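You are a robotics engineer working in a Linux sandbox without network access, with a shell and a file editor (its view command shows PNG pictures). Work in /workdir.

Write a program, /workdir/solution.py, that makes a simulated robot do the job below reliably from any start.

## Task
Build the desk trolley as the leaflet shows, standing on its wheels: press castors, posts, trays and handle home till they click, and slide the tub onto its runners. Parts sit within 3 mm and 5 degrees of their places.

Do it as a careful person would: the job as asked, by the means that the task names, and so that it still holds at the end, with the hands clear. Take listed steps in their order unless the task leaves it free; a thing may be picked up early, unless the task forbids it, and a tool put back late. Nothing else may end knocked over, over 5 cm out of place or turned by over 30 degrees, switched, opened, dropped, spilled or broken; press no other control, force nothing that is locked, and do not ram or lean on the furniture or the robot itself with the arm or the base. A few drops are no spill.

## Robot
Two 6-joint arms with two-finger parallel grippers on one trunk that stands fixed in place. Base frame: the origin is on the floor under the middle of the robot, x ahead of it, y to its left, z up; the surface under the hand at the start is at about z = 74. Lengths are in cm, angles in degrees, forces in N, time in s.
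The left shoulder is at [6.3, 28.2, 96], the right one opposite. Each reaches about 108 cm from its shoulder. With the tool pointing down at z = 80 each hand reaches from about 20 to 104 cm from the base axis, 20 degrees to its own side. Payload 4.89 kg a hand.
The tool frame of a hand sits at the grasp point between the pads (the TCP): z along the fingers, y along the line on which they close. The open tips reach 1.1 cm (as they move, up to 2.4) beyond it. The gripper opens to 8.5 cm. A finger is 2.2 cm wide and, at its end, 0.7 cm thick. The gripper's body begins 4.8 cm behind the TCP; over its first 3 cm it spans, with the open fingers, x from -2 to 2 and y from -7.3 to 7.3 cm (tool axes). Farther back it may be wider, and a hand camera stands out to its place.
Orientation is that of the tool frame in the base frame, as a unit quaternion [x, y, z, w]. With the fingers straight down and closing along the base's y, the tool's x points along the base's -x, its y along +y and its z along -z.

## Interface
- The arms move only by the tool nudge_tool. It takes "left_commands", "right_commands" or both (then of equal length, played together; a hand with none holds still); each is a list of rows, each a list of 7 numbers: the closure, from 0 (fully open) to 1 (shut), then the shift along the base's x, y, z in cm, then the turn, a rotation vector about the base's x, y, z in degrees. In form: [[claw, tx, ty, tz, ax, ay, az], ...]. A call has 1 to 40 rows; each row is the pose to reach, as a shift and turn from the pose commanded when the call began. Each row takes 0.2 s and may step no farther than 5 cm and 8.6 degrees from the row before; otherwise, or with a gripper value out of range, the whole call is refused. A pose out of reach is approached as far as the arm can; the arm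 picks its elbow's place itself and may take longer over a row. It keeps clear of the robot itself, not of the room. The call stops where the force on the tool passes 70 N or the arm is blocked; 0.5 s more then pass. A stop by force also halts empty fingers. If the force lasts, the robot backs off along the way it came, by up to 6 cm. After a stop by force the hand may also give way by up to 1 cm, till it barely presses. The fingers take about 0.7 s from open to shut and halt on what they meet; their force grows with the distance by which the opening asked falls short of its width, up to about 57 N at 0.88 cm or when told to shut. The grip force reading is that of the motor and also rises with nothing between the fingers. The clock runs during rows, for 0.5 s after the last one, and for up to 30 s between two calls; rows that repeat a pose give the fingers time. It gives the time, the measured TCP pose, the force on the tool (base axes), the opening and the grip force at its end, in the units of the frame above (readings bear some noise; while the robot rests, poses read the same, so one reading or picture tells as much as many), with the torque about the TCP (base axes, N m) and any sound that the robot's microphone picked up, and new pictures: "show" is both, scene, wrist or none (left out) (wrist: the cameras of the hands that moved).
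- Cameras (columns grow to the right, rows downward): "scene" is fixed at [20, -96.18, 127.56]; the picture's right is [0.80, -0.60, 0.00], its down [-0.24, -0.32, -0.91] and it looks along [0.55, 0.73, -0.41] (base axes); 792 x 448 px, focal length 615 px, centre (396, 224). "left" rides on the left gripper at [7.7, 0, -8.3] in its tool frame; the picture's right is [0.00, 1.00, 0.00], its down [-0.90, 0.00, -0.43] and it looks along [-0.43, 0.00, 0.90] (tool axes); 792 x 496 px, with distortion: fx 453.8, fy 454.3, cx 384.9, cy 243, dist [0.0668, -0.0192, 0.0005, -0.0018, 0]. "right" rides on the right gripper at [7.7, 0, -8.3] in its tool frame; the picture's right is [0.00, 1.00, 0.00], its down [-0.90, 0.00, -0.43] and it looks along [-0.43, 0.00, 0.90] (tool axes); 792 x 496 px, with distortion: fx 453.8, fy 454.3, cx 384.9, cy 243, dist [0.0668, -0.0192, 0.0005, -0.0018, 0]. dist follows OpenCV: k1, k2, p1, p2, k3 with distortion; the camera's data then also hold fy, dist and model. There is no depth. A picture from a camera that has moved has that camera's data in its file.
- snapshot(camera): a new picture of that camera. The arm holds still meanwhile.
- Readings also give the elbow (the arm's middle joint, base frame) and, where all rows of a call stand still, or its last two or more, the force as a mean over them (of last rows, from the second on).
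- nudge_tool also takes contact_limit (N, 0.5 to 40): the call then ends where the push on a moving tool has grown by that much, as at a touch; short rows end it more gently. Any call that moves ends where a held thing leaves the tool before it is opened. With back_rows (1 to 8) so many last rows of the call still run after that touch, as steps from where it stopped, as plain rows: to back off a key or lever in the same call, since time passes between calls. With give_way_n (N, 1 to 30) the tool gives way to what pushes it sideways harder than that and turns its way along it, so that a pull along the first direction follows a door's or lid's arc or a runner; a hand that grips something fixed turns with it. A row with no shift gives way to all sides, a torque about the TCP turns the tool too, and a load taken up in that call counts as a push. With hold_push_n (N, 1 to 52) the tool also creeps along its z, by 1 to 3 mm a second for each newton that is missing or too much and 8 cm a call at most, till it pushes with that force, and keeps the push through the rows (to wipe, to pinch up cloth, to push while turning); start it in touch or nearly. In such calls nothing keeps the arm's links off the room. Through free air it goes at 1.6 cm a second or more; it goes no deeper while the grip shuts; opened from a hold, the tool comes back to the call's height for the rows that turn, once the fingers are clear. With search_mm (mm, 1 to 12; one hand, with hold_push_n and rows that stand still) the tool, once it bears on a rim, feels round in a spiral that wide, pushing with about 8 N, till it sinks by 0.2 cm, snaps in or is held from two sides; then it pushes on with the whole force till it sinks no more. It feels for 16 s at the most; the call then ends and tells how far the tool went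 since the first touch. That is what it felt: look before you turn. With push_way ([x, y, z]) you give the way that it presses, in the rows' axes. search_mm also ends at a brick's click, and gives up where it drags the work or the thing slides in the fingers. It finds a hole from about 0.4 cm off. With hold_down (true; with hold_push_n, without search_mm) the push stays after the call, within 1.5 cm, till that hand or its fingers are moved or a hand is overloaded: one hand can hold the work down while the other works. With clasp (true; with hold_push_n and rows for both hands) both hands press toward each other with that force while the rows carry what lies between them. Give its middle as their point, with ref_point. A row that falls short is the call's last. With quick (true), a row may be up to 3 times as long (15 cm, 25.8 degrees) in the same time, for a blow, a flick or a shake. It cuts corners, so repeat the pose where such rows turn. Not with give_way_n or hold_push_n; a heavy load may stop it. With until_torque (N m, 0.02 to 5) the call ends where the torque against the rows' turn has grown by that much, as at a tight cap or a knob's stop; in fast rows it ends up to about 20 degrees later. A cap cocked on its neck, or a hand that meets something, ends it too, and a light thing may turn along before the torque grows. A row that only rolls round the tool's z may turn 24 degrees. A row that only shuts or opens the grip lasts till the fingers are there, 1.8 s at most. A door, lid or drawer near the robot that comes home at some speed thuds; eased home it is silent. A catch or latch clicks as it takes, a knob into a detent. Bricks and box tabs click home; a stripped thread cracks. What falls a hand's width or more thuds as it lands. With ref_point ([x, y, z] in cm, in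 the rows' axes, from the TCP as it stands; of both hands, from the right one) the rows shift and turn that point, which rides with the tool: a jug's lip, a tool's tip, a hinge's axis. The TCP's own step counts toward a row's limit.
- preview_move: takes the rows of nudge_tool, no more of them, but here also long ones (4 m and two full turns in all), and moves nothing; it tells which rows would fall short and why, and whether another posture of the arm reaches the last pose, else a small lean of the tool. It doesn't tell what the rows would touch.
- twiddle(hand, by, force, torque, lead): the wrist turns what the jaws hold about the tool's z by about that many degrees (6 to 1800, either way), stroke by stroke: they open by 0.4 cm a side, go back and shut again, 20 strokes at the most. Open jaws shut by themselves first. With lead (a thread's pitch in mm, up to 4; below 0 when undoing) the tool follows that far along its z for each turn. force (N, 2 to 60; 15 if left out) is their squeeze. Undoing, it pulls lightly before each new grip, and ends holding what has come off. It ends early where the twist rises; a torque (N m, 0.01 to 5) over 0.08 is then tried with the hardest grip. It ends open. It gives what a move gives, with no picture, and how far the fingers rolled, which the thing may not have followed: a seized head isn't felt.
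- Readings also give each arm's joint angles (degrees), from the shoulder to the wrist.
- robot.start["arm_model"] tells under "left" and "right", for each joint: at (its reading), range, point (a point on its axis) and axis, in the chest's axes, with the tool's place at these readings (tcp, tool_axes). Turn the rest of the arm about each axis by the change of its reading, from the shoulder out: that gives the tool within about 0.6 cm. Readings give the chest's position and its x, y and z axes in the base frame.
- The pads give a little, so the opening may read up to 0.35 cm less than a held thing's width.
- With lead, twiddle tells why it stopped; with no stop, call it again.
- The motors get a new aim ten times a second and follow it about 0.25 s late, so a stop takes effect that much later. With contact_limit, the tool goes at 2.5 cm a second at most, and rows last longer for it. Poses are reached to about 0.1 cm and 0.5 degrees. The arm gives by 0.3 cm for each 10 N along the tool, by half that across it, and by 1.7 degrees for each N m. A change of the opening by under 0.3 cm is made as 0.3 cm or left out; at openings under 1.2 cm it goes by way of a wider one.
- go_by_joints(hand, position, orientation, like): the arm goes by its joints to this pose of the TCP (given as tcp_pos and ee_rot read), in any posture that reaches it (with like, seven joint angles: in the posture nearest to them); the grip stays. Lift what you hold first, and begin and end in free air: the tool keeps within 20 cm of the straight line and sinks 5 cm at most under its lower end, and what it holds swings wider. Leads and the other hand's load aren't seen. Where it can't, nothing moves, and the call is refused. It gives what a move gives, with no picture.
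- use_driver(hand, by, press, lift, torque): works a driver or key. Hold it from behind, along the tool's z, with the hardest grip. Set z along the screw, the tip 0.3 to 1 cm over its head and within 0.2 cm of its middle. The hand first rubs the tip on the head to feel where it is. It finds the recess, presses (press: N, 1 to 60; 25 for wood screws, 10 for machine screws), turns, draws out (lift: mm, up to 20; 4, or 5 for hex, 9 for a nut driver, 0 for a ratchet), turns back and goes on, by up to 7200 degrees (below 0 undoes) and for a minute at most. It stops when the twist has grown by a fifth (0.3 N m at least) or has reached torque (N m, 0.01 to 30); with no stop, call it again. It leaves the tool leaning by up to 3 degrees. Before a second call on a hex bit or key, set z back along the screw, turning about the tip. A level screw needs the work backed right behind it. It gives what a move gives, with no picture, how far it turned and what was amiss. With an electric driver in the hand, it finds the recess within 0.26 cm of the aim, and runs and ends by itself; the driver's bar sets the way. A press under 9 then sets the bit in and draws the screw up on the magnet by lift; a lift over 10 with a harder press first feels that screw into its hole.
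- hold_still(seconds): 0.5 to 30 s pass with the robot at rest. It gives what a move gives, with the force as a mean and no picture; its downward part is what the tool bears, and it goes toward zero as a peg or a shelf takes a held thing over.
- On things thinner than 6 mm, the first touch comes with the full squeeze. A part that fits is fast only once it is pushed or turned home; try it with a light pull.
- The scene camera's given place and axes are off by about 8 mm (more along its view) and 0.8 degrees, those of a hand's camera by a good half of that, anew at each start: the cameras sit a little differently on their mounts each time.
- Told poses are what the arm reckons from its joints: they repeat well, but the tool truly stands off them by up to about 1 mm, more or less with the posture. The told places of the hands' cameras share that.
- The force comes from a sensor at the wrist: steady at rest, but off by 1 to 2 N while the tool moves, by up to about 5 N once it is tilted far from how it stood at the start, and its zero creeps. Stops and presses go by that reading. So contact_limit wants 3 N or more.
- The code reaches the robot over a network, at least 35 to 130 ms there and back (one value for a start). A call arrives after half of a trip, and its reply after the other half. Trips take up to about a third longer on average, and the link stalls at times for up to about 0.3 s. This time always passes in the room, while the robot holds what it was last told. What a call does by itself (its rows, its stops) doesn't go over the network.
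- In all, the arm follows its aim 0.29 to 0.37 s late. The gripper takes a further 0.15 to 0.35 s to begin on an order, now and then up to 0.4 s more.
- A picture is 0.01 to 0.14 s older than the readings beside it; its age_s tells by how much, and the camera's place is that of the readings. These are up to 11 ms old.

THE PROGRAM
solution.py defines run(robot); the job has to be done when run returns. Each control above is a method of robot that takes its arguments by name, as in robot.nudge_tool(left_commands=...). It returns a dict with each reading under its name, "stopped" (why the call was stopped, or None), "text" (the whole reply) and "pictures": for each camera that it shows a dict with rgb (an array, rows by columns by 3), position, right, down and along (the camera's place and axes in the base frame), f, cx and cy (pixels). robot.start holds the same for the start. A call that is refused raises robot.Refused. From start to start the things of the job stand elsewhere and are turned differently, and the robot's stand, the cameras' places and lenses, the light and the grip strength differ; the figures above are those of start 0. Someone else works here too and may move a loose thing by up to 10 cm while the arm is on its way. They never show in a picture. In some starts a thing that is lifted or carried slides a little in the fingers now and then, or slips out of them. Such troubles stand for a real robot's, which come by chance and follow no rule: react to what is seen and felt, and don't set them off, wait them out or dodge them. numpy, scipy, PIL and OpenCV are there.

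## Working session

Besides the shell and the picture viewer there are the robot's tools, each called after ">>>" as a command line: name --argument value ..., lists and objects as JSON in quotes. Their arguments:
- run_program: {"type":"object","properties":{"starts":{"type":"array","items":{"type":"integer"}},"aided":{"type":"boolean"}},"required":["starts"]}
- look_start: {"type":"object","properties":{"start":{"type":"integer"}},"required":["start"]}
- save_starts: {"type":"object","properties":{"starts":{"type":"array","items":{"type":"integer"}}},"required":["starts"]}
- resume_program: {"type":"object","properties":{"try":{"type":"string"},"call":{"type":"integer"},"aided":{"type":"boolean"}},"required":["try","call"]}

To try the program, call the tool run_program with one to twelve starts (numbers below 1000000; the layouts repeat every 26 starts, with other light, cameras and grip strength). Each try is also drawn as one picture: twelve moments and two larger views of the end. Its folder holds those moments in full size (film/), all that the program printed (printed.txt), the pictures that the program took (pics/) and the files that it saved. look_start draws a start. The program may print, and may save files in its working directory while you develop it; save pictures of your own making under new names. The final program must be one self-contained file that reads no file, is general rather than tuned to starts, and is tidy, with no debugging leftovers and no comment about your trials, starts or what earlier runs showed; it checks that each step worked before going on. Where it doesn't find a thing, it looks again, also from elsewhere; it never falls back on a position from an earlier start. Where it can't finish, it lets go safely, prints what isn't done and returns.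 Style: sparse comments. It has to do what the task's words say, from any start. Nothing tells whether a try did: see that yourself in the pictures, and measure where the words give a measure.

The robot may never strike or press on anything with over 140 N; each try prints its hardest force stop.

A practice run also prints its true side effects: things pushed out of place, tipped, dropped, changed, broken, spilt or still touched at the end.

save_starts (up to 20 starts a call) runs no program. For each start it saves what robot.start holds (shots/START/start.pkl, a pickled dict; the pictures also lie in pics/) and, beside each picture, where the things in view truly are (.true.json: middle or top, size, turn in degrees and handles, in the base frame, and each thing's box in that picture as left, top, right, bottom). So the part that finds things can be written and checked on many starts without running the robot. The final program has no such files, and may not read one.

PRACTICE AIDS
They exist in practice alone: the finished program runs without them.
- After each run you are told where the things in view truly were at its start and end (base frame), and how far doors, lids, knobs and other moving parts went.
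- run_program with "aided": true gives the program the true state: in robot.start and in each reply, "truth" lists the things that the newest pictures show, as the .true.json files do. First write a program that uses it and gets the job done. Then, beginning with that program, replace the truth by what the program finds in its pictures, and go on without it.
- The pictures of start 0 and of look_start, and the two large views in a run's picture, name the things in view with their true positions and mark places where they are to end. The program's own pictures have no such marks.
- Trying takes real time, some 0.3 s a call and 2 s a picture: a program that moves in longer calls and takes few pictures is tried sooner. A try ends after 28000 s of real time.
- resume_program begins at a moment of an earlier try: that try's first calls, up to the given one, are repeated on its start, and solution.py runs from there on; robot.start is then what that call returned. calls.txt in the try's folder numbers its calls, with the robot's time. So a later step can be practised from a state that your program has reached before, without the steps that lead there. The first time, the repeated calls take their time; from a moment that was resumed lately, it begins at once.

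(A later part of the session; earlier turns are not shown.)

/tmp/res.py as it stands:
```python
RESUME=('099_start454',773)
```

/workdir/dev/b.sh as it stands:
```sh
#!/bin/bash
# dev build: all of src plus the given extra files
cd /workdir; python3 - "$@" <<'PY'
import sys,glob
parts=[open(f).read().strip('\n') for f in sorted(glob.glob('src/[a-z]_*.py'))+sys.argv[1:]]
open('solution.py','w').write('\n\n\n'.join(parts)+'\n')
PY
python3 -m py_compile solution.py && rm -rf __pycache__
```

```bash
cd /workdir && python3 - <<'E'
import cv2,numpy as np
fs=['runs/102_start472/pics/961_right.png','runs/102_start472/pics/963_right.png','runs/102_start473/pics/897_right.png','runs/102_start473/pics/899_right.png']
ims=[cv2.imread(f) for f in fs]
for im,f in zip(ims,fs): cv2.putText(im,f[5:],(4,20),0,0.6,(0,0,255),2)
cv2.imwrite('tmp/a.png',np.vstack([np.hstack(ims[:2]),np.hstack(ims[2:])]))
E
awk '$2>1880 && $2<2400' runs/102_start470/calls.txt | awk '{printf "%s:%s:%s ", $1,$2,substr($4,1,2)}' | fold -w 200; echo; ls runs/102_start470/pics | grep png | sort -n | awk -F_ '$1>1000 && $1<1400' | tr '\n' ' '; cat dev/r.sh; cat dev/rec.py; ls dev
```

```text
1004:1883.5:nu 1005:1886.9:nu 1006:1887.0:sn 1007:1888.4:nu 1008:1889.5:nu 1009:1890.6:nu 1010:1893.0:nu 1011:1894.1:nu 1012:1895.2:nu 1013:1896.2:nu 1014:1897.3:nu 1015:1898.4:nu 1016:1899.5:nu 1017:
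1900.5:nu 1018:1901.6:nu 1019:1902.7:nu 1020:1903.9:nu 1021:1909.0:nu 1022:1909.1:sn 1023:1914.6:nu 1024:1914.7:sn 1025:1918.2:nu 1026:1918.3:sn 1027:1933.1:nu 1028:1933.1:sn 1029:1934.6:nu 1030:1935.
7:nu 1031:1936.7:nu 1032:1939.2:nu 1033:1940.3:nu 1034:1941.4:nu 1035:1942.4:nu 1036:1943.5:nu 1037:1944.6:nu 1038:1945.6:nu 1039:1946.7:nu 1040:1947.8:nu 1041:1948.8:nu 1042:1950.1:nu 1043:1953.8:nu 
1044:1953.9:sn 1045:1959.4:nu 1046:1959.5:sn 1047:1963.0:nu 1048:1963.1:sn 1049:1979.0:nu 1050:1979.0:sn 1051:1980.5:nu 1052:1981.7:nu 1053:1982.7:nu 1054:1985.2:nu 1055:1986.3:nu 1056:1987.3:nu 1057:
1988.4:nu 1058:1989.5:nu 1059:1990.5:nu 1060:1991.6:nu 1061:1992.7:nu 1062:1993.8:nu 1063:1994.8:nu 1064:1996.1:nu 1065:1998.6:nu 1066:1998.7:sn 1067:2004.1:nu 1068:2005.2:nu 1069:2005.3:sn 1070:2009.
8:nu 1071:2009.9:sn 1072:2017.3:nu 1073:2021.8:nu 1074:2021.8:sn 1075:2023.4:nu 1076:2024.5:nu 1077:2025.5:nu 1078:2028.0:nu 1079:2029.9:nu 1080:2031.2:nu 1081:2032.6:nu 1082:2038.3:nu 1083:2041.2:nu 
1084:2042.5:nu 1085:2043.6:ho 1086:2043.6:sn 1087:2048.8:nu 1088:2048.9:sn 1089:2051.8:nu 1090:2054.2:nu 1091:2054.3:sn 1092:2057.8:nu 1093:2058.8:nu 1094:2059.9:nu 1095:2062.6:nu 1096:2064.1:nu 1097:
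2067.1:nu 1098:2068.6:nu 1099:2071.6:nu 1100:2073.1:nu 1101:2074.1:nu 1102:2075.8:nu 1103:2077.3:nu 1104:2079.4:nu 1105:2079.5:sn 1106:2083.3:nu 1107:2083.3:sn 1108:2088.4:nu 1109:2090.5:nu 1110:2093.
3:nu 1111:2093.4:sn 1112:2095.5:nu 1113:2095.6:sn 1114:2097.8:nu 1115:2097.9:sn 1116:2099.6:nu 1117:2099.7:sn 1118:2101.8:nu 1119:2101.9:sn 1120:2104.0:nu 1121:2104.1:sn 1122:2105.2:nu 1123:2108.5:nu 
1124:2109.8:nu 1125:2113.2:nu 1126:2113.2:sn 1127:2115.3:nu 1128:2115.3:sn 1129:2117.2:nu 1130:2117.3:sn 1131:2119.1:nu 1132:2119.1:sn 1133:2121.4:nu 1134:2121.5:sn 1135:2123.2:nu 1136:2123.2:sn 1137:
2128.8:nu 1138:2128.8:sn 1139:2132.4:nu 1140:2136.3:nu 1141:2136.4:sn 1142:2142.8:nu 1143:2142.8:sn 1144:2150.4:nu 1145:2152.5:nu 1146:2152.6:sn 1147:2154.1:nu 1148:2155.2:nu 1149:2156.3:nu 1150:2158.
8:nu 1151:2160.6:nu 1152:2161.9:nu 1153:2163.4:nu 1154:2167.2:nu 1155:2169.9:nu 1156:2173.2:nu 1157:2174.2:nu 1158:2175.9:nu 1159:2177.6:nu 1160:2179.1:nu 1161:2182.8:nu 1162:2182.8:sn 1163:2188.6:nu 
1164:2188.7:sn 1165:2191.0:nu 1166:2191.0:sn 1167:2204.0:nu 1168:2207.1:nu 1169:2207.2:sn 1170:2208.6:nu 1171:2209.6:nu 1172:2210.7:nu 1173:2213.2:nu 1174:2214.2:nu 1175:2215.3:nu 1176:2216.4:nu 1177:
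2217.4:nu 1178:2218.5:nu 1179:2219.6:nu 1180:2220.6:nu 1181:2221.7:nu 1182:2222.8:nu 1183:2224.2:nu 1184:2228.8:nu 1185:2228.9:sn 1186:2234.4:nu 1187:2234.5:sn 1188:2238.0:nu 1189:2238.1:sn 1190:2251.
6:nu 1191:2251.7:sn 1192:2253.1:nu 1193:2254.2:nu 1194:2255.5:nu 1195:2257.9:nu 1196:2259.0:nu 1197:2260.1:nu 1198:2261.1:nu 1199:2262.2:nu 1200:2263.3:nu 1201:2264.3:nu 1202:2265.4:nu 1203:2266.5:nu 
1204:2267.6:nu 1205:2268.8:nu 1206:2273.9:nu 1207:2274.0:sn 1208:2279.5:nu 1209:2279.6:sn 1210:2283.1:nu 1211:2283.2:sn 1212:2295.4:nu 1213:2295.4:sn 1214:2296.9:nu 1215:2297.9:nu 1216:2299.0:nu 1217:
2301.5:nu 1218:2302.6:nu 1219:2303.7:nu 1220:2304.7:nu 1221:2305.8:nu 1222:2306.9:nu 1223:2307.9:nu 1224:2309.0:nu 1225:2310.1:nu 1226:2311.1:nu 1227:2312.4:nu 1228:2314.2:nu 1229:2314.2:sn 1230:2319.
0:nu 1231:2319.0:sn 1232:2323.6:nu 1233:2323.6:sn 1234:2331.0:nu 1235:2333.7:nu 1236:2333.8:sn 1237:2335.3:nu 1238:2336.4:nu 1239:2337.4:nu 1240:2339.9:nu 1241:2341.8:nu 1242:2343.0:nu 1243:2344.5:nu 
1244:2350.9:nu 1245:2355.5:nu 1246:2356.8:nu 1247:2357.9:ho 1248:2357.9:sn 1249:2361.7:nu 1250:2361.8:sn 1251:2364.8:nu 1252:2364.8:sn 1253:2368.5:nu 1254:2371.2:nu 1255:2372.7:nu 1256:2373.7:nu 1257:
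2375.6:nu 1258:2377.1:nu 1259:2378.2:nu 1260:2382.1:nu 1261:2383.6:nu 1262:2384.8:nu 1263:2384.9:sn 1264:2389.0:nu 1265:2389.1:sn 1266:2394.4:nu 1267:2396.4:nu 1268:2397.5:nu 
1003_right.png 1005_right.png 1007_right.png 1009_right.png 1013_right.png 1017_right.png 1021_left.png 1024_left.png 1026_left.png 1028_left.png 1030_left.png 1032_left.png 1034_right.png 1037_right.png 1039_right.png 1042_right.png 1058_right.png 1060_right.png 1062_right.png 1065_right.png 1082_right.png 1084_right.png 1086_right.png 1088_right.png 1104_right.png 1106_right.png 1108_right.png 1110_right.png 1127_right.png 1130_right.png 1132_right.png 1135_right.png 1147_right.png 1149_left.png 1152_left.png 1166_left.png 1168_right.png 1172_right.png 1175_right.png 1177_right.png 1179_right.png 1181_right.png 1183_right.png 1188_left.png 1190_left.png 1192_left.png 1194_left.png 1196_left.png 1198_left.png 1200_right.png 1203_right.png 1205_right.png 1208_right.png 1224_right.png 1226_right.png 1228_right.png 1232_right.png 1248_right.png 1250_right.png 1252_right.png 1254_right.png 1270_right.png 1272_right.png 1274_right.png 1276_right.png 1292_right.png 1294_right.png 1297_right.png 1300_right.png 1312_right.png 1314_left.png 1316_left.png 1327_left.png 1329_right.png 1335_right.png 1337_right.png 1339_right.png 1341_right.png 1343_right.png 1345_right.png 1348_left.png 1350_left.png 1352_left.png 1354_left.png 1356_left.png 1358_left.png 1360_right.png 1363_right.png 1366_right.png 1369_right.png 1386_right.png 1388_right.png 1390_right.png 1393_right.png #!/bin/bash
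# build for resume: r.sh RUN CALL ['python statements']
cd /workdir; echo "RESUME=('$(basename runs/$1*)',$2); $3" > /tmp/res.py; dev/b.sh dev/rec.py /tmp/res.py
import pickle, time, traceback
MAXCALL=MAXSTEP=1e9; WATCH=(); VERBOSE=JOINTS=0; SEEN=set(); PICS=[]; LOG=open('log.txt','w'); CALLS=[0]; BIN=open('pics.bin','wb')
def P4(T): return '(%.2f %.2f %.2f y%.1f t%.1f)'%(*T[:3,3],heading(T[:3,0]),angle(T[:3,2],Z))
def log(*a): print(f'[{CALLS[0]} p{len(PICS)} {time.process_time():.0f}s]',*a,file=LOG,flush=True)
class Done(BaseException): pass
T0=time.time()
class Spy:
    def __init__(s,r): s.r=r; s.start=r.start; s.Refused=r.Refused
    def __getattr__(s,k):
        f=getattr(s.r,k)
        def g(**kw):
            if CALLS[0]>=MAXCALL: raise Done
            CALLS[0]+=1; r=f(**kw); s.last=r
            if VERBOSE and k!='snapshot': log(k,{a:(len(v),np.round(v[-1],1).tolist()) if 'comm' in a else v for a,v in kw.items()},r['text'][:VERBOSE].replace('\n',' | '))
            for h,sd in (('left',1),('right',-1)):
                if h+'_commands' in kw:
                    qr=np.delete(np.array(r[h+'_joint angles']),2); qm=joints(sd,[pose(Rotation.from_quat(r[h+'_ee_rot']).as_matrix(),r[h+'_tcp_pos'])])[0]
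                    if np.abs(qr-qm).max()>6 or JOINTS: log('   JOINTS',h,qr.round(0),'model',qm.round(0),np.round(r[h+'_tcp_pos'],1),len(kw[h+'_commands']),'t',r['t'],r['text'].split('\n')[0][:150]*(not r['text'].startswith('t:')))
            if r.get('stopped'): h='left' if 'left_commands' in kw else 'right'; log('   STOP',r['stopped'].replace('stopped in ','').replace('the force on the tool changed by as much as was asked','touch')[:31],r[h+'_tcp_pos'],r[h+'_ft_force'])
            for l in r['text'].split('\n'):
                if 'out of reach' in l: h='left' if 'left_commands' in kw else 'right'; log('   TEXT',l.replace('out of reach, approached as far as the arm can','')[:200],r[h+'_tcp_pos'],r[h+'_joint angles'])
            for l in r['text'].split('\n'):
                if l.startswith('heard'): log('  ',l)
            return r
        return g
_look=Mover.look
def look(self,arm):
    v=_look(self,arm); p=dict(self.robot.last['pictures'][arm.name]); b=cv2.imencode('.png',p['rgb'],[cv2.IMWRITE_PNG_COMPRESSION,1])[1]; p['rgb']=(BIN.tell(),b.size); BIN.write(b.tobytes()); BIN.flush()
    v.n=len(PICS)
    if WATCH:
        tr=self.robot.last.get('truth') or []
        log('     truth',arm.name,[(t['name'][:12],t.get('centre'),t.get('yaw'),t.get('tilt')) for t in tr if any(w in t['name'] for w in WATCH)])
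    PICS.append(dict(pic=p,cam=arm.name,T={a.name:a.T for a in self.arms},w={a.name:a.width for a in self.arms},err=arm.camera.error,off=arm.camera.offset,cast=arm.camera.cast,things=[(t.name,t.T) for t in self.things],wanted=dict(self.wanted),call=CALLS[0],fits=[])); return v
Mover.look=look
_adjust=adjust
def adjust(views,fits,*a,**k):
    r=_adjust(views,fits,*a,**k); LAST[:]=[views,fits]; return r
LAST=[[],[]]
_refit=refit; _register=register
def refit(views,*a,**k):
    r=_refit(views,*a,**k); LAST[:]=[views,[r]]; return r
def register(views,*a,**k):
    r=_register(views,*a,**k); LAST[:]=[views,r]; return r
def keep():
    for v in LAST[0]: PICS[v.n]['fits']+=[(f.shape.__dict__,f.T,f.score) for f in LAST[1]]
    return 'pics',[v.n for v in LAST[0]],'scores',[round(float(f.score),2) for f in LAST[1]]
def show(x):
    if isinstance(x,Arm): return x.name
    if isinstance(x,Thing): return x.name+(P4(x.T) if x.T is not None else '')
    if isinstance(x,np.ndarray): return P4(x) if x.shape==(4,4) else str(x.round(2)) if x.size<5 else ''
    if isinstance(x,Grasp): return f'G(w{x.width:.1f} o{x.opening} c{x.cost:.2f})'
    if isinstance(x,Plan): return f'Plan({x.cost:.2f} {x.arm.name} {show(x.grasp)})'
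    if isinstance(x,(str,int,bool,float,type(None),np.bool_)): return str(x)
    return ''
def traced(name,after=None,before=True):
    f=getattr(Builder,name)
    def g(self,*a,**k):
        if before: log(name,*map(show,a))
        try: r=f(self,*a,**k)
        except Trouble as t:
            if not getattr(t,'told',0): t.told=1; log('!!',name,t,*(keep() if LAST else ()))
            raise
        if after: log('  ',name,'->',*after(self,r,*a))
        return r
    setattr(Builder,name,g)
for n in 'mount_castor mount_post mount_tray mount_handle mount_tub hang_tub push_tub turn_over carry_base move_trolley coax rub clear_way drag make_room clear_away recover put_aside hand_over free_base steady draw_out poke set_down fetch persist'.split(): traced(n,before=n not in('fetch','persist'))
traced('take_stock',lambda s,r,*a:[show(t) for t in s.things[2:] if t.name!='holder' and not (t.name=='post' and t.T[2,2]>0.99)]+[len(s.holders),len(s.parts('post'))],False)
traced('steady',lambda s,r,*a:[show(s.trolley),*keep()],False)
traced('examine',lambda s,r,t:[show(t),*keep()],False)
traced('approach',lambda s,r,arm,t,g,sp:[arm.name,show(t),show(g),'tool',P4(arm.T),*keep()],False)
traced('close',lambda s,r,arm,*a:[arm.width],False)
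traced('measure',lambda s,r,arm,*a:[show(arm.load),show(s.trolley),'hold',np.round(arm.hold[:3,3],2),'swing %.1f'%arm.swing if arm.grasp.swings else '',*keep()],False)
traced('seen_hold',lambda s,r,arm:[P4(arm.T@r),P4(inv(arm.hold)@r),np.round(turn_vector(r[:3,:3]@arm.hold[:3,:3].T),2),*keep()],False)
traced('enter',lambda s,r,*a:[r],False)
traced('leaning_posts',lambda s,r:[*[(apply(inv(LAST[1][0].T)@f.T,POST*Z)-c-(s.deck[2,3]+RIM+POST)*Z).round(2) for c,f in zip(CORNERS,LAST[1][1:])],len(r),show(s.trolley),*keep()],False)
traced('bear_on',lambda s,r,arm,f:[P4(arm.T),(arm.force-s.unloaded).round(1)],False)
traced('lay_in',lambda s,r,*a:[P4(inv(s.trolley.T@r[1])@r[0].T),*keep()],False)
traced('locate_tub',lambda s,r,*a:[P4(inv(s.trolley.T@TUB_HOME)@s.tub.T),show(s.trolley),*keep()],False)
traced('locate_trolley',lambda s,r,*a:[show(s.trolley),*keep()],False)
traced('insert',lambda s,r,arm,*a:[(arm.T[:3,3]-r[:3,3]).round(2),(arm.force-s.unloaded).round(1),'tool',P4(arm.T)],False)
_follow=Builder.follow
def follow(self,arm,poses,**k):
    r=_follow(self,arm,poses,**k)
    if k.get('contact_limit')==20: log('   dip',(arm.T[:3,3]-poses[-1][:3,3]+(0,0,.3 if arm.load.name=='post' else .65)).round(2),(arm.force-self.unloaded).round(1))
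    return r
Builder.follow=follow
_relax=Builder.relax
def relax(self,arm):
    log('   relax',P4(arm.T),(arm.force-getattr(self,'unloaded',0)).round(1),self.snapped); _relax(self,arm)
Builder.relax=relax
_travel=Builder.travel
def travel(self,arm,goal,*a):
    A=arm.aim
    try: _travel(self,arm,goal,*a)
    except Trouble: log('   travel',arm.name,P4(A),'->',P4(goal),self.clearance(arm,[A,goal]).round(2),'other',P4(self.other(arm).T)); STATES['t%d'%CALLS[0]]=dump(self),goal; raise
    if apart(arm.T,goal)[0]>0.3 or apart(arm.T,goal)[1]>1.5: log('   SHORT',arm.name,P4(A),'->',P4(goal),'at',P4(arm.T),'other',P4(self.other(arm).T))
Builder.travel=travel
STATES={}; STEP=[0]; RESUME=None
def dump(s):
    return dict(bare=dict(s.without_posts.__dict__),offs=[a.camera.offset for a in s.arms],more=dict(wheel_seats=list(s.wheel_seats),tub_off=s.tub_off,rolled=s.rolled),grasps=[a.grasp and a.grasp.__dict__.copy() for a in s.arms],step=STEP[0],wanted=dict(s.wanted),things=[{k:(dict(v.__dict__) if k=='shape' else v) for k,v in t.__dict__.items() if k!='crate'} for t in s.things],
                arms=[(a.camera.error,a.camera.cast,a.claw,a.T,a.width) for a in s.arms])
def restore(s,d):
    s.wanted=dict(d['wanted']); s.things=[]
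    for t in d['things']:
        sh=Shape(); sh.__dict__.update(t['shape']); sh.tubes=[k if len(k)==6 else (*k,np.zeros(3)) for k in sh.tubes]; th=Thing(t['name'],sh); th.__dict__.update({k:v for k,v in t.items() if k!='shape'}); s.things.append(th)
        if th.name in SHAPES: th.reshape(SHAPES[th.name])
    s.table,s.leaflet,s.trolley=s.things[:3]; s.holders=s.parts('holder'); s.__dict__.update(d.get('more',{})); s.tub=(s.parts('hanging tub') or [None])[0]
    if 'bare' in d: s.without_posts=Shape(); s.without_posts.__dict__.update(d['bare'])
    for a,o in zip(s.arms,d.get('offs',[])): a.camera.offset=o
    for a,g in zip(s.arms,d.get('grasps',[])): a.grasp=g and Grasp(g['T'],g['width'],g['opening'])
    for a,(e,c,claw,T,w) in zip(s.arms,d['arms']): a.camera.error,a.camera.cast,a.claw,a.T,a.aim,a.width=e,c,claw,T,T,w
_persist=Builder.persist; _calibrate=Builder.calibrate; SKIP=[0]
def persist(self,step,*a):
    if step==self.calibrate: return _persist(self,step)
    STEP[0]+=1
    if STEP[0]<SKIP[0]: return
    STATES[CALLS[0]]=dump(self); log('== step',STEP[0],'wall %.0f'%(time.time()-T0))
    if STEP[0]>MAXSTEP: raise Done
    return _persist(self,step,*a)
def calibrate(self):
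    if not RESUME: return _calibrate(self)
    d=pickle.load(open(f'/workdir/runs/{RESUME[0]}/states.pkl','rb'))[RESUME[1]]; restore(self,d); self.scatter=3.0; self.calibrated=True; SKIP[0]=min(d['step'],17); self.wanted['tub']=1; CALLS[0]=RESUME[1]
Builder.persist=persist; Builder.calibrate=calibrate
_run=run
def run(robot):
    if 'left_tcp_pos' not in robot.start: robot.start=robot.hold_still(seconds=0.5)
    try: _run(Spy(robot))
    except Done: pass
    except Exception: log(traceback.format_exc()); print(traceback.format_exc()[-600:])
    finally: log('end'); pickle.dump(PICS,open('pics.pkl','wb')); pickle.dump(STATES,open('states.pkl','wb'))
traced('find_in_hand',lambda s,r,arm:[P4(r),'was',show(s.trolley),*keep()],False)
b.sh
drop.py
drop2.py
e1.py
e10.py
e11.py
e11b.py
e12.py
e13.py
e14.py
e15.py
e16.py
e17.py
e18.py
e19.py
e2.py
e3.py
e30.py
e31.py
e4.py
e40.py
e41.py
e42.py
e44.py
e5.py
e6.py
e7.py
e8.py
e9.py
ed.py
r.sh
rec.py
s1.py
s2.py
s3.py
s4.py
s5.py
twist.py
xb.sh
xlib.py
xm.py
```

View /workdir/tmp/a.png

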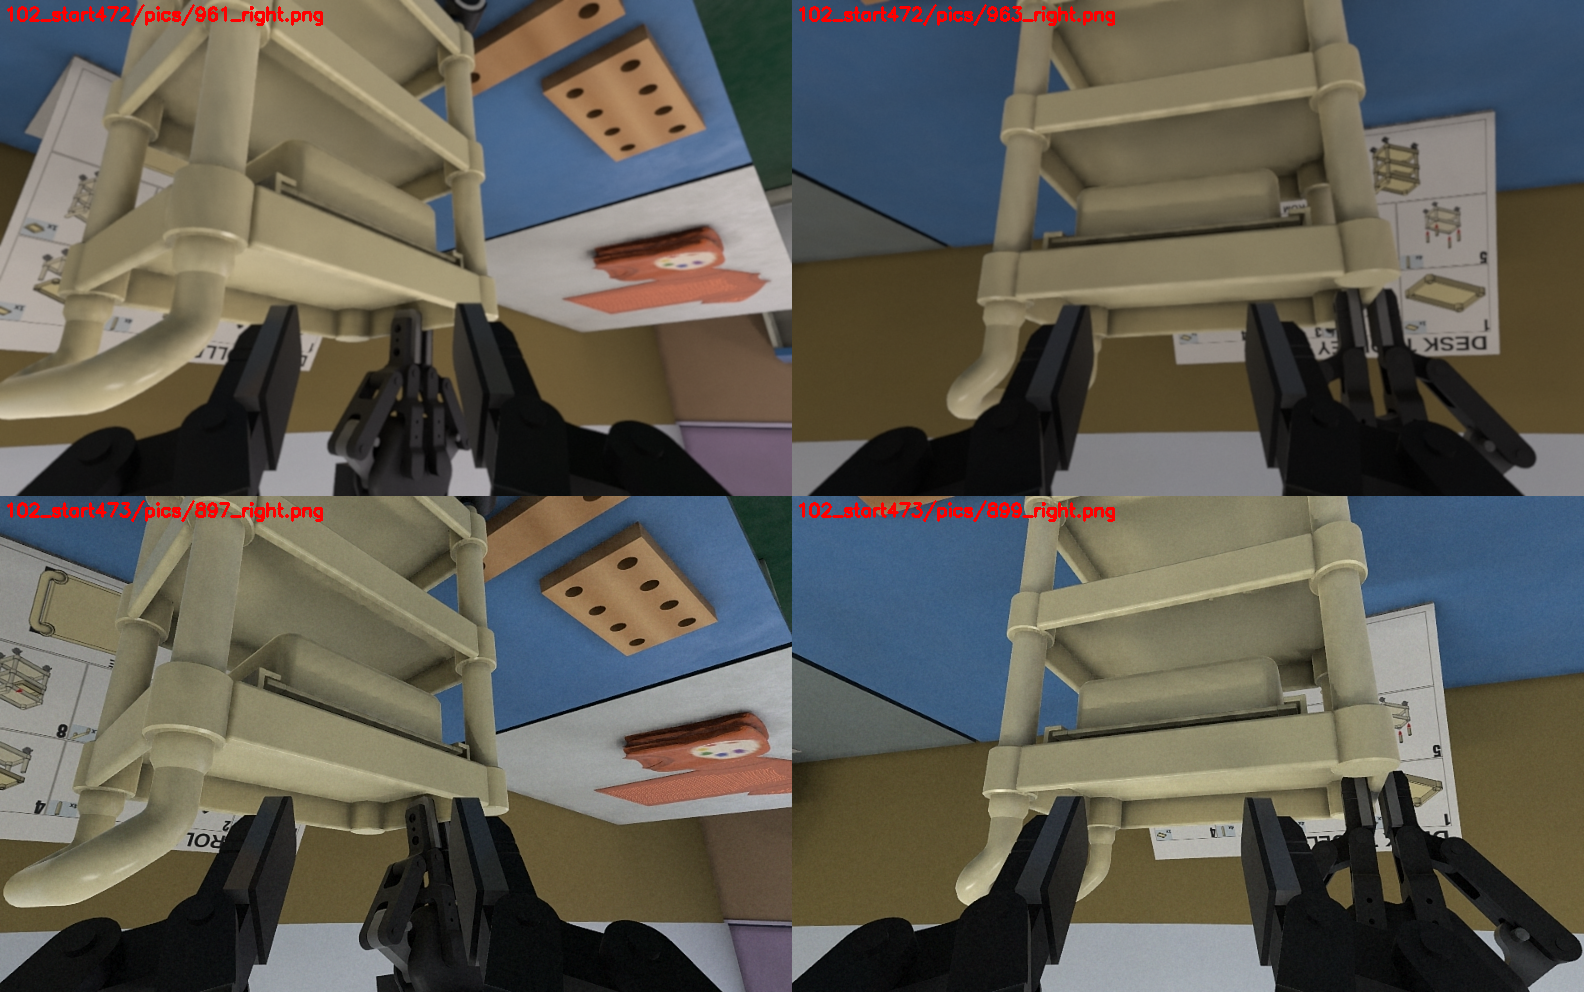

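```bash
cd /workdir && python3 - <<'E'
import cv2,numpy as np,glob
ns=[1058,1060,1062,1104,1106,1108,1127,1130,1132,1168,1172,1175,1177,1179,1181,1183]
ims=[]
for n in ns:
    im=cv2.resize(cv2.imread(glob.glob('runs/102_start470/pics/%d_*.png'%n)[0]),(495,310)); cv2.putText(im,str(n),(4,20),0,0.6,(0,0,255),2); ims.append(im)
cv2.imwrite('tmp/b.png',np.vstack([np.hstack(ims[i:i+4]) for i in range(0,16,4)]))
E
```

```text
(no output)
```

View /workdir/tmp/b.png

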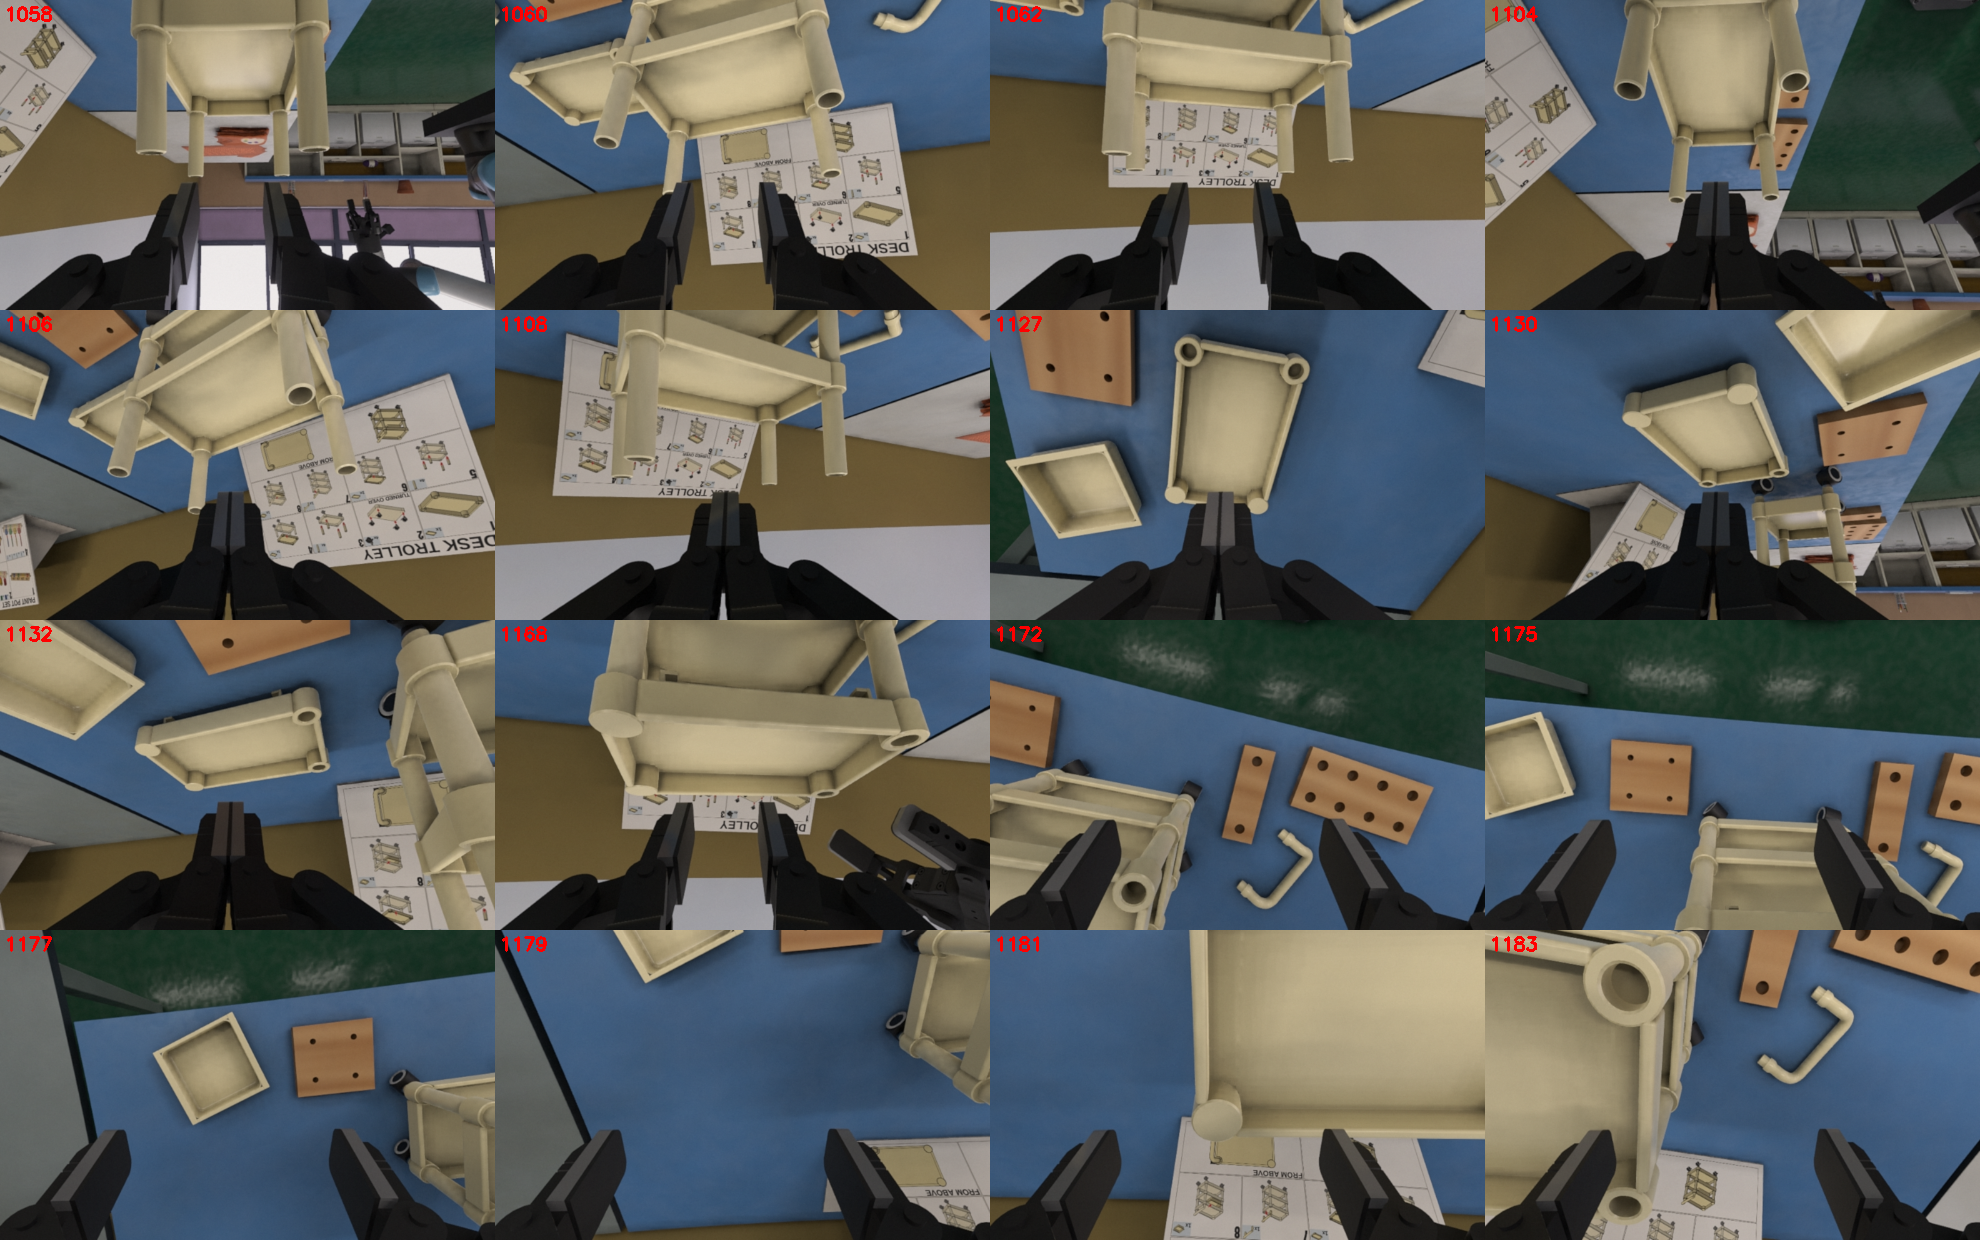

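```bash
cd /workdir && cat src/d_vision.py
```

```text
# ---------------------------------------------------------------- pictures

OTHER, BLUE, CREAM, WOOD, BLACK, GREY, HIDDEN = range(7)


class Camera:
    """What is known of one hand camera: its error on the mount, how far its arm is off, and its colour cast."""

    def __init__(self):
        self.error, self.offset = np.eye(4), np.zeros(3)
        self.cast = None


def told_pose(picture):
    U, _, Vt = np.linalg.svd(np.column_stack([picture[k] for k in ("right", "down", "along")]))
    return pose(U @ Vt, picture["position"])


class View:
    """One picture, with what hides parts of it as (shape, pose) pairs."""

    def __init__(self, picture, camera, screens=()):
        self.camera, self.screens = camera, list(screens)
        self.told = told_pose(picture)
        self.f = np.array([picture["f"], picture.get("fy", picture["f"])])
        self.centre = np.array([picture["cx"], picture["cy"]])
        self.dist = np.array(picture.get("dist", np.zeros(5)), float)
        self.rgb = np.array(picture["rgb"], np.uint8)
        self.size = np.array(self.rgb.shape[1::-1])
        self.label = self._classify(cv2.GaussianBlur(self.rgb.astype(np.float32), (0, 0), 1.0))
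        self._shown = None, None

    def _classify(self, rgb):
        r, g, b = np.moveaxis(np.log(rgb + 4), 2, 0)
        warm, green, light = r - b, g - (r + b) / 2, rgb.mean(2)
        table = (warm < -0.35) & (np.abs(green) < 0.18) & (light > 35)
        if table.mean() > 0.08:
            self.camera.cast = np.median(warm[table]) + 0.63, np.median(green[table]) - 0.04
        cast = self.camera.cast or (0.0, 0.0)
        warm, green = warm - cast[0], green - cast[1]
        level = np.median(light[table]) if table.mean() > 0.08 else np.percentile(light, 60)
        label = np.full(light.shape, OTHER, np.uint8)
        plain = np.abs(green - 0.05) < 0.2
        label[plain & (np.abs(warm) < 0.33)] = GREY
        label[plain & (warm < -0.3)] = BLUE
        label[(warm > 0.1) & (warm < 0.62) & (green > 0.19 * warm) & (green < 0.3)] = CREAM
        label[(warm > 0.42) & (green <= 0.19 * warm) & (green > -0.1)] = WOOD
        label[(light < 0.62 * level) & (np.abs(warm + 0.02) < 0.26) & (np.abs(green) < 0.11)] = BLACK
        return label

    @property
    def T(self):
        return shifted(self.told, self.camera.offset) @ self.camera.error

    @property
    def eye(self):
        return self.T[:3, 3]

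    @functools.lru_cache(10)
    def image(self, colours):
        """The smoothed picture or, with colours, their mask."""
        if not colours:
            return cv2.GaussianBlur(self.rgb.astype(np.float32), (0, 0), 0.7)
        worth = [1 if kind in colours else 0.5 * (kind == GREY and CREAM in colours) for kind in range(HIDDEN)]
        return cv2.GaussianBlur(np.float32(worth)[self.label], (0, 0), 1.2)

    def project(self, P):
        back = inv(self.T).astype(P.dtype)
        x, y, depth = back[:3, :3] @ P.T + back[:3, 3:]
        depth = np.maximum(depth, 1e-3)
        x, y = (x / depth).clip(-1.5, 1.5), (y / depth).clip(-1.5, 1.5)
        r2 = x * x + y * y
        (k1, k2, p1, p2, k3), (fx, fy), (cx, cy) = self.dist.tolist(), self.f.tolist(), self.centre.tolist()
        near = np.minimum(r2, 1.6)
        gain = 1 + near * (k1 + near * (k2 + near * k3)) + 2 * p1 * y + 2 * p2 * x
        return np.column_stack([(x * gain + p2 * r2) * fx + cx, (y * gain + p1 * r2) * fy + cy])

    def rays(self, uv):
        K = np.array([[self.f[0], 0, self.centre[0]], [0, self.f[1], self.centre[1]], [0, 0, 1]])
        xy = cv2.undistortPoints(np.array(uv, float).reshape(-1, 1, 2), K, self.dist).reshape(-1, 2)
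        return np.column_stack([xy, np.ones(len(xy))]) @ self.T[:3, :3].T

    def within(self, uv, margin=3):
        u, v = uv.T
        return (u > margin) & (v > margin) & (u < self.size[0] - 1 - margin) & (v < self.size[1] - 1 - margin)

    def shown(self):
        """The labels, with the hands blanked out."""
        if self._shown[0] is not self.camera.error:
            w, h = self.size // 8
            ends = self.eye + 70 * self.rays(np.mgrid[:h, :w][::-1].reshape(2, -1).T * 8 + 3.5)
            hidden = np.zeros(len(ends), bool)
            for shape, T in self.screens:
                hidden |= shape.hides(apply(inv(T), self.eye), apply(inv(T), ends), 0.3)
            hidden = np.kron(hidden.reshape(h, w), np.ones((8, 8), bool))
            label = self.label.copy()
            label[:8 * h, :8 * w][hidden] = HIDDEN
            self._shown = self.camera.error, label
        return self._shown[1]

    def sees(self, P, others=()):
        seen = self.within(self.project(P))
        for shape, T in self.screens + list(others):
            back = inv(T)
            seen[seen] = ~shape.hides(apply(back, self.eye), apply(back, P[seen]))
        return seen


def sample(image, uv):
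    shape = uv.shape[:-1]
    uv = uv.reshape(-1, 2).astype(np.float32)
    uv = np.concatenate([uv, np.zeros((-len(uv) % 1000 or 1000 * (len(uv) == 0), 2), np.float32)])
    out = cv2.remap(image, uv.reshape(-1, 1000, 2), None, cv2.INTER_LINEAR, borderMode=cv2.BORDER_REPLICATE)
    return out.reshape(len(uv), -1)[:int(np.prod(shape))].reshape(shape + image.shape[2:])


def edge_slopes(view, shape, T, reach, colours, others):
    """How the picture changes across the shape's edges, by half pixels. With colours: their mask, at the outline."""
    eye = apply(inv(T), view.eye)
    P, along, weight = shape.edges(eye, max(0.12, np.linalg.norm(eye) / 90))
    seen = view.sees(apply(T, P), others)
    P, along, weight = P[seen], along[seen], weight[seen]
    side = unit(np.cross(along, P - eye))
    if colours:
        near = [shape.hides(eye, eye + 3 * (P + 0.12 * k * side - eye)) for k in (-1, 1)]
        side = side * np.where(near[0], 1, -1)[:, None]
        P, along, side, weight = (k[near[0] != near[1]] for k in (P, along, side, np.ones(len(P))))
    W = apply(T, P)
    uv = view.project(W)
    tangent = unit(view.project(apply(T, P + 0.01 * along)) - uv)
    normal = tangent[:, ::-1] * (1, -1)
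    normal *= np.where(((view.project(apply(T, P + 0.01 * side)) - uv) * normal).sum(1) < 0, -1, 1)[:, None]
    s = np.arange(-reach - 1.5, reach + 1.75, 0.5)
    spots = uv[:, None] + s[:, None] * normal[:, None]
    profile = sum(sample(view.image(colours), spots + k * tangent[:, None]) for k in (-1.3, 0, 1.3)) / 3
    slope = profile[:, :-4] - profile[:, 4:]
    slope = slope / 0.2 if colours else np.linalg.norm(slope, axis=2) / (4 + 0.03 * profile[:, 2:-2].mean(2))
    before, middle, after = slope[:, :-2], slope[:, 1:-1], slope[:, 2:]
    peaks = np.where((middle >= before) & (middle > after) & (middle > 1), middle, 0)
    return P, normal, weight, peaks, s[3:-3] + 0.25 * (after - before) / np.maximum(2 * middle - before - after, 1e-6)


def match_edges(view, shape, T, reach, colours=None, others=()):
    """Pairs the shape's edges with the picture's."""
    P, normal, weight, peaks, offsets = edge_slopes(view, shape, T, reach, colours, others)
    nearness = np.exp(-0.7 * np.linspace(-1, 1, peaks.shape[1]) ** 2)
    pick = np.arange(len(P)), (np.sqrt(peaks.clip(0, 8)) * nearness).argmax(1)
    target = (view.project(apply(T, P)) * normal).sum(1) + np.where(peaks[pick] > 0, offsets[pick], 0)
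    return P, normal, target, weight, (peaks[pick] / 3).clip(0, 1)


def rates(view, fit, P, normal):
    """How fast edge points cross the picture as the fit moves, and as the camera does."""
    W, R = apply(fit.T, P), view.T[:3, :3]
    Q = (W - view.eye) @ R
    dQ = normal * view.f / Q[:, 2:]
    dQ = np.column_stack([dQ, -(dQ * Q[:, :2]).sum(1) / Q[:, 2]])
    dW = dQ @ R.T
    return np.hstack([dW, np.cross(W - apply(fit.T, fit.pivot), dW)]) @ fit.basis, -np.hstack([dQ, np.cross(Q, dQ)])


class Fit:
    """A shape whose pose is sought. spread holds its leeway: shifts (cm), then turns (degrees), in axes."""

    def __init__(self, shape, T, spread, colours=(CREAM,), axes=None, pivot=(0, 0, 0)):
        self.shape, self.T, self.colours, self.pivot = shape, T.copy(), colours, np.array(pivot, float)
        axes = np.eye(3) if axes is None else axes
        scale = np.concatenate([spread[:3], np.radians(spread[3:])])
        self.basis = np.kron(np.eye(2), axes) * scale
        self.gone = np.zeros(6)
        self.score = self.evidence = 0.0

    def at(self, T):
        fit = copy.copy(self)
        fit.T, fit.gone = T, np.zeros(6)
        return fit

    def step(self, x):
        move = self.basis @ x
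        self.T = shifted(swung(self.T, cv2.Rodrigues(move[3:])[0], apply(self.T, self.pivot)), move[:3])
        self.gone += x
        return self


COARSE = ((16, True), (10, True), (6, True), (4, False), (3, False), (2, False), (2, False))
FINE = COARSE[3:]
CLOSE = ((6, False),) + FINE
SCORE = lambda fit: fit.score


def adjust(views, fits, plan=COARSE, cameras=(), others=()):
    """Moves the fits, and the given cameras on their mounts, till the edges agree with the views."""
    bodies = list(fits) + list(cameras)
    n = 6 * len(bodies)
    for reach, outline in plan:
        pairs = []
        for view in views:
            for k, fit in enumerate(fits):
                if view in getattr(fit, "views", views):
                    rest = list(others) + [(f.shape, f.T) for f in fits
                                           if f is not fit and view in getattr(f, "views", views)]
                    pairs.append((view, k) + match_edges(view, fit.shape, fit.T, reach,
                                                         fit.colours if outline else None, rest))
        for sweep in range(3):
            H = np.eye(n)
            g = -np.concatenate([b.gone for b in bodies])
            tally = np.zeros((len(fits), 2))
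            for view, k, P, normal, target, weight, strength in pairs:
                miss = target - (view.project(apply(fits[k].T, P)) * normal).sum(1)
                J = np.zeros((len(P), n))
                J[:, 6 * k:6 * k + 6], by_camera = rates(view, fits[k], P, normal)
                for j, mount in enumerate(cameras, len(fits)):
                    if mount.camera is view.camera:
                        J[:, 6 * j:6 * j + 6] = by_camera @ mount.seen_from(view)
                width = max(0.7, reach * 0.4 / (1 + 0.5 * sweep))
                w = weight * strength / (1 + (miss / width) ** 2) ** 2 / (2.0 * width) ** 2
                H += J.T @ (J * w[:, None])
                g += J.T @ (w * miss)
                tally[k] += (weight * (strength > 0) * np.exp(-(miss / 1.5) ** 2)).sum(), weight.sum()
            x = np.linalg.solve(H, g)
            for j, body in enumerate(bodies):
                body.step(x[6 * j:6 * j + 6])
    for fit, (agreeing, total) in zip(fits, tally):
        fit.score, fit.evidence = agreeing / (total + 5), (agreeing - 0.45 * total) / len(views)
    return fits[0]


def scan(views, fit, others, most=4):
    """The likeliest few poses within the fit's leeway, since edges that run side by side can mislead one."""
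    J, weights, answers, grid = [], [], [], np.linspace(-1.5, 1.5, 121)
    for view, colours in itertools.product(views, (None, fit.colours)):
        scale = view.f[0] / max(np.linalg.norm(apply(fit.T, fit.shape.middle) - view.eye), 10)
        P, normal, weight, peaks, _ = edge_slopes(view, fit.shape, fit.T, round(1.5 * scale), colours, others)
        columns = np.rint(np.linspace(0, peaks.shape[1] - 1, len(grid))).astype(int)
        answers.append(maximum_filter1d((peaks / 5).clip(0, 1), 2)[:, columns])
        J.append(rates(view, fit, P, normal)[0] / scale / (grid[1] - grid[0]))
        weights.append(weight)
    J, weights, answers = (np.concatenate(k).astype(np.float32) for k in (J, weights, answers))
    random, x = np.random.default_rng(0), np.zeros((1, 6))
    for scatter, blur, count in ((1.4, 8, 5000), (0.5, 5, 3000), (0.25, 3.5, 2000), (0.12, 3, 1500)):
        x = np.vstack([x, x[random.integers(len(x), size=count)] + random.normal(0, scatter, (count, 6))])
        near = answers.copy()
        for k in range(-2 * int(blur), 2 * int(blur) + 1):
            np.maximum(near, np.roll(answers, k, 1) * math.exp(-(k / blur) ** 2), out=near)
        near[:, [0, -1]] = 0
        merit = []
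        for batch in np.array_split(x.astype(np.float32), count // 100):
            columns = (batch @ J.T + len(grid) / 2).clip(0, len(grid) - 1).astype(np.int32)
            merit.append(near.ravel()[columns + len(grid) * np.arange(len(J), dtype=np.int32)] @ weights)
        x = x[np.argsort(0.003 * (x * x).sum(1) - np.concatenate(merit) / (weights.sum() + 1))[:count // 25]]
    chosen = []
    for candidate in x:
        if len(chosen) < most and all(np.abs(J @ (candidate - other)).max(initial=0) > 8 for other in chosen):
            chosen.append(candidate)
    return [fit.at(fit.T).step(candidate).T for candidate in chosen]


def refit(views, fit, others=(), plan=COARSE):
    """The best fit from several starts."""
    tried = lambda T, plan: adjust(views, [fit.at(T)], plan, others=others)
    return max([tried(fit.T, plan)] + [tried(T, FINE) for T in scan(views, fit, others)], key=SCORE)


def register(views, fits, others=(), pinned=1):
    """Fits a part and the trolley to each other. All but the first views may shift, as the arms' readings do."""
    part, trolley = fits
    part = refit(views, part, [*others, (trolley.shape, trolley.T)])
    trolley = refit(views, trolley, [*others, (part.shape, part.T)])
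    fits = [fit.at(fit.T) for fit in (part, trolley)]
    adjust(views, fits, FINE, loosened(views[pinned:]), others)
    return fits


def loosened(views):
    """Gives each view a mount of its own."""
    for view in views:
        view.camera = copy.copy(view.camera)
    return [Mount(view.camera, (0.2, 0.2, 0.2), 0.2) for view in views]


class Mount:
    """A camera's place on its mount, as something to adjust."""

    def __init__(self, camera, shifts=(0.6, 0.6, 1.0), degrees=0.7):
        self.camera = camera
        self.basis = np.diag([*shifts] + [np.radians(degrees)] * 3)
        self.gone = np.zeros(6)

    def seen_from(self, view):
        return self.basis

    def step(self, x):
        move = self.basis @ x
        self.camera.error = self.camera.error @ pose(cv2.Rodrigues(move[3:])[0], move[:3])
        self.gone += x


class Offset(Mount):
    """How far a camera's arm stands off its readings, as something to adjust."""

    def __init__(self, camera):
        super().__init__(camera, (0.15, 0.15, 0.15), 0.0)

    def seen_from(self, view):
        return np.kron(np.eye(2), view.T[:3, :3].T) @ self.basis

    def step(self, x):
        self.camera.offset = self.camera.offset + self.basis[:3] @ x
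        self.gone += x
```

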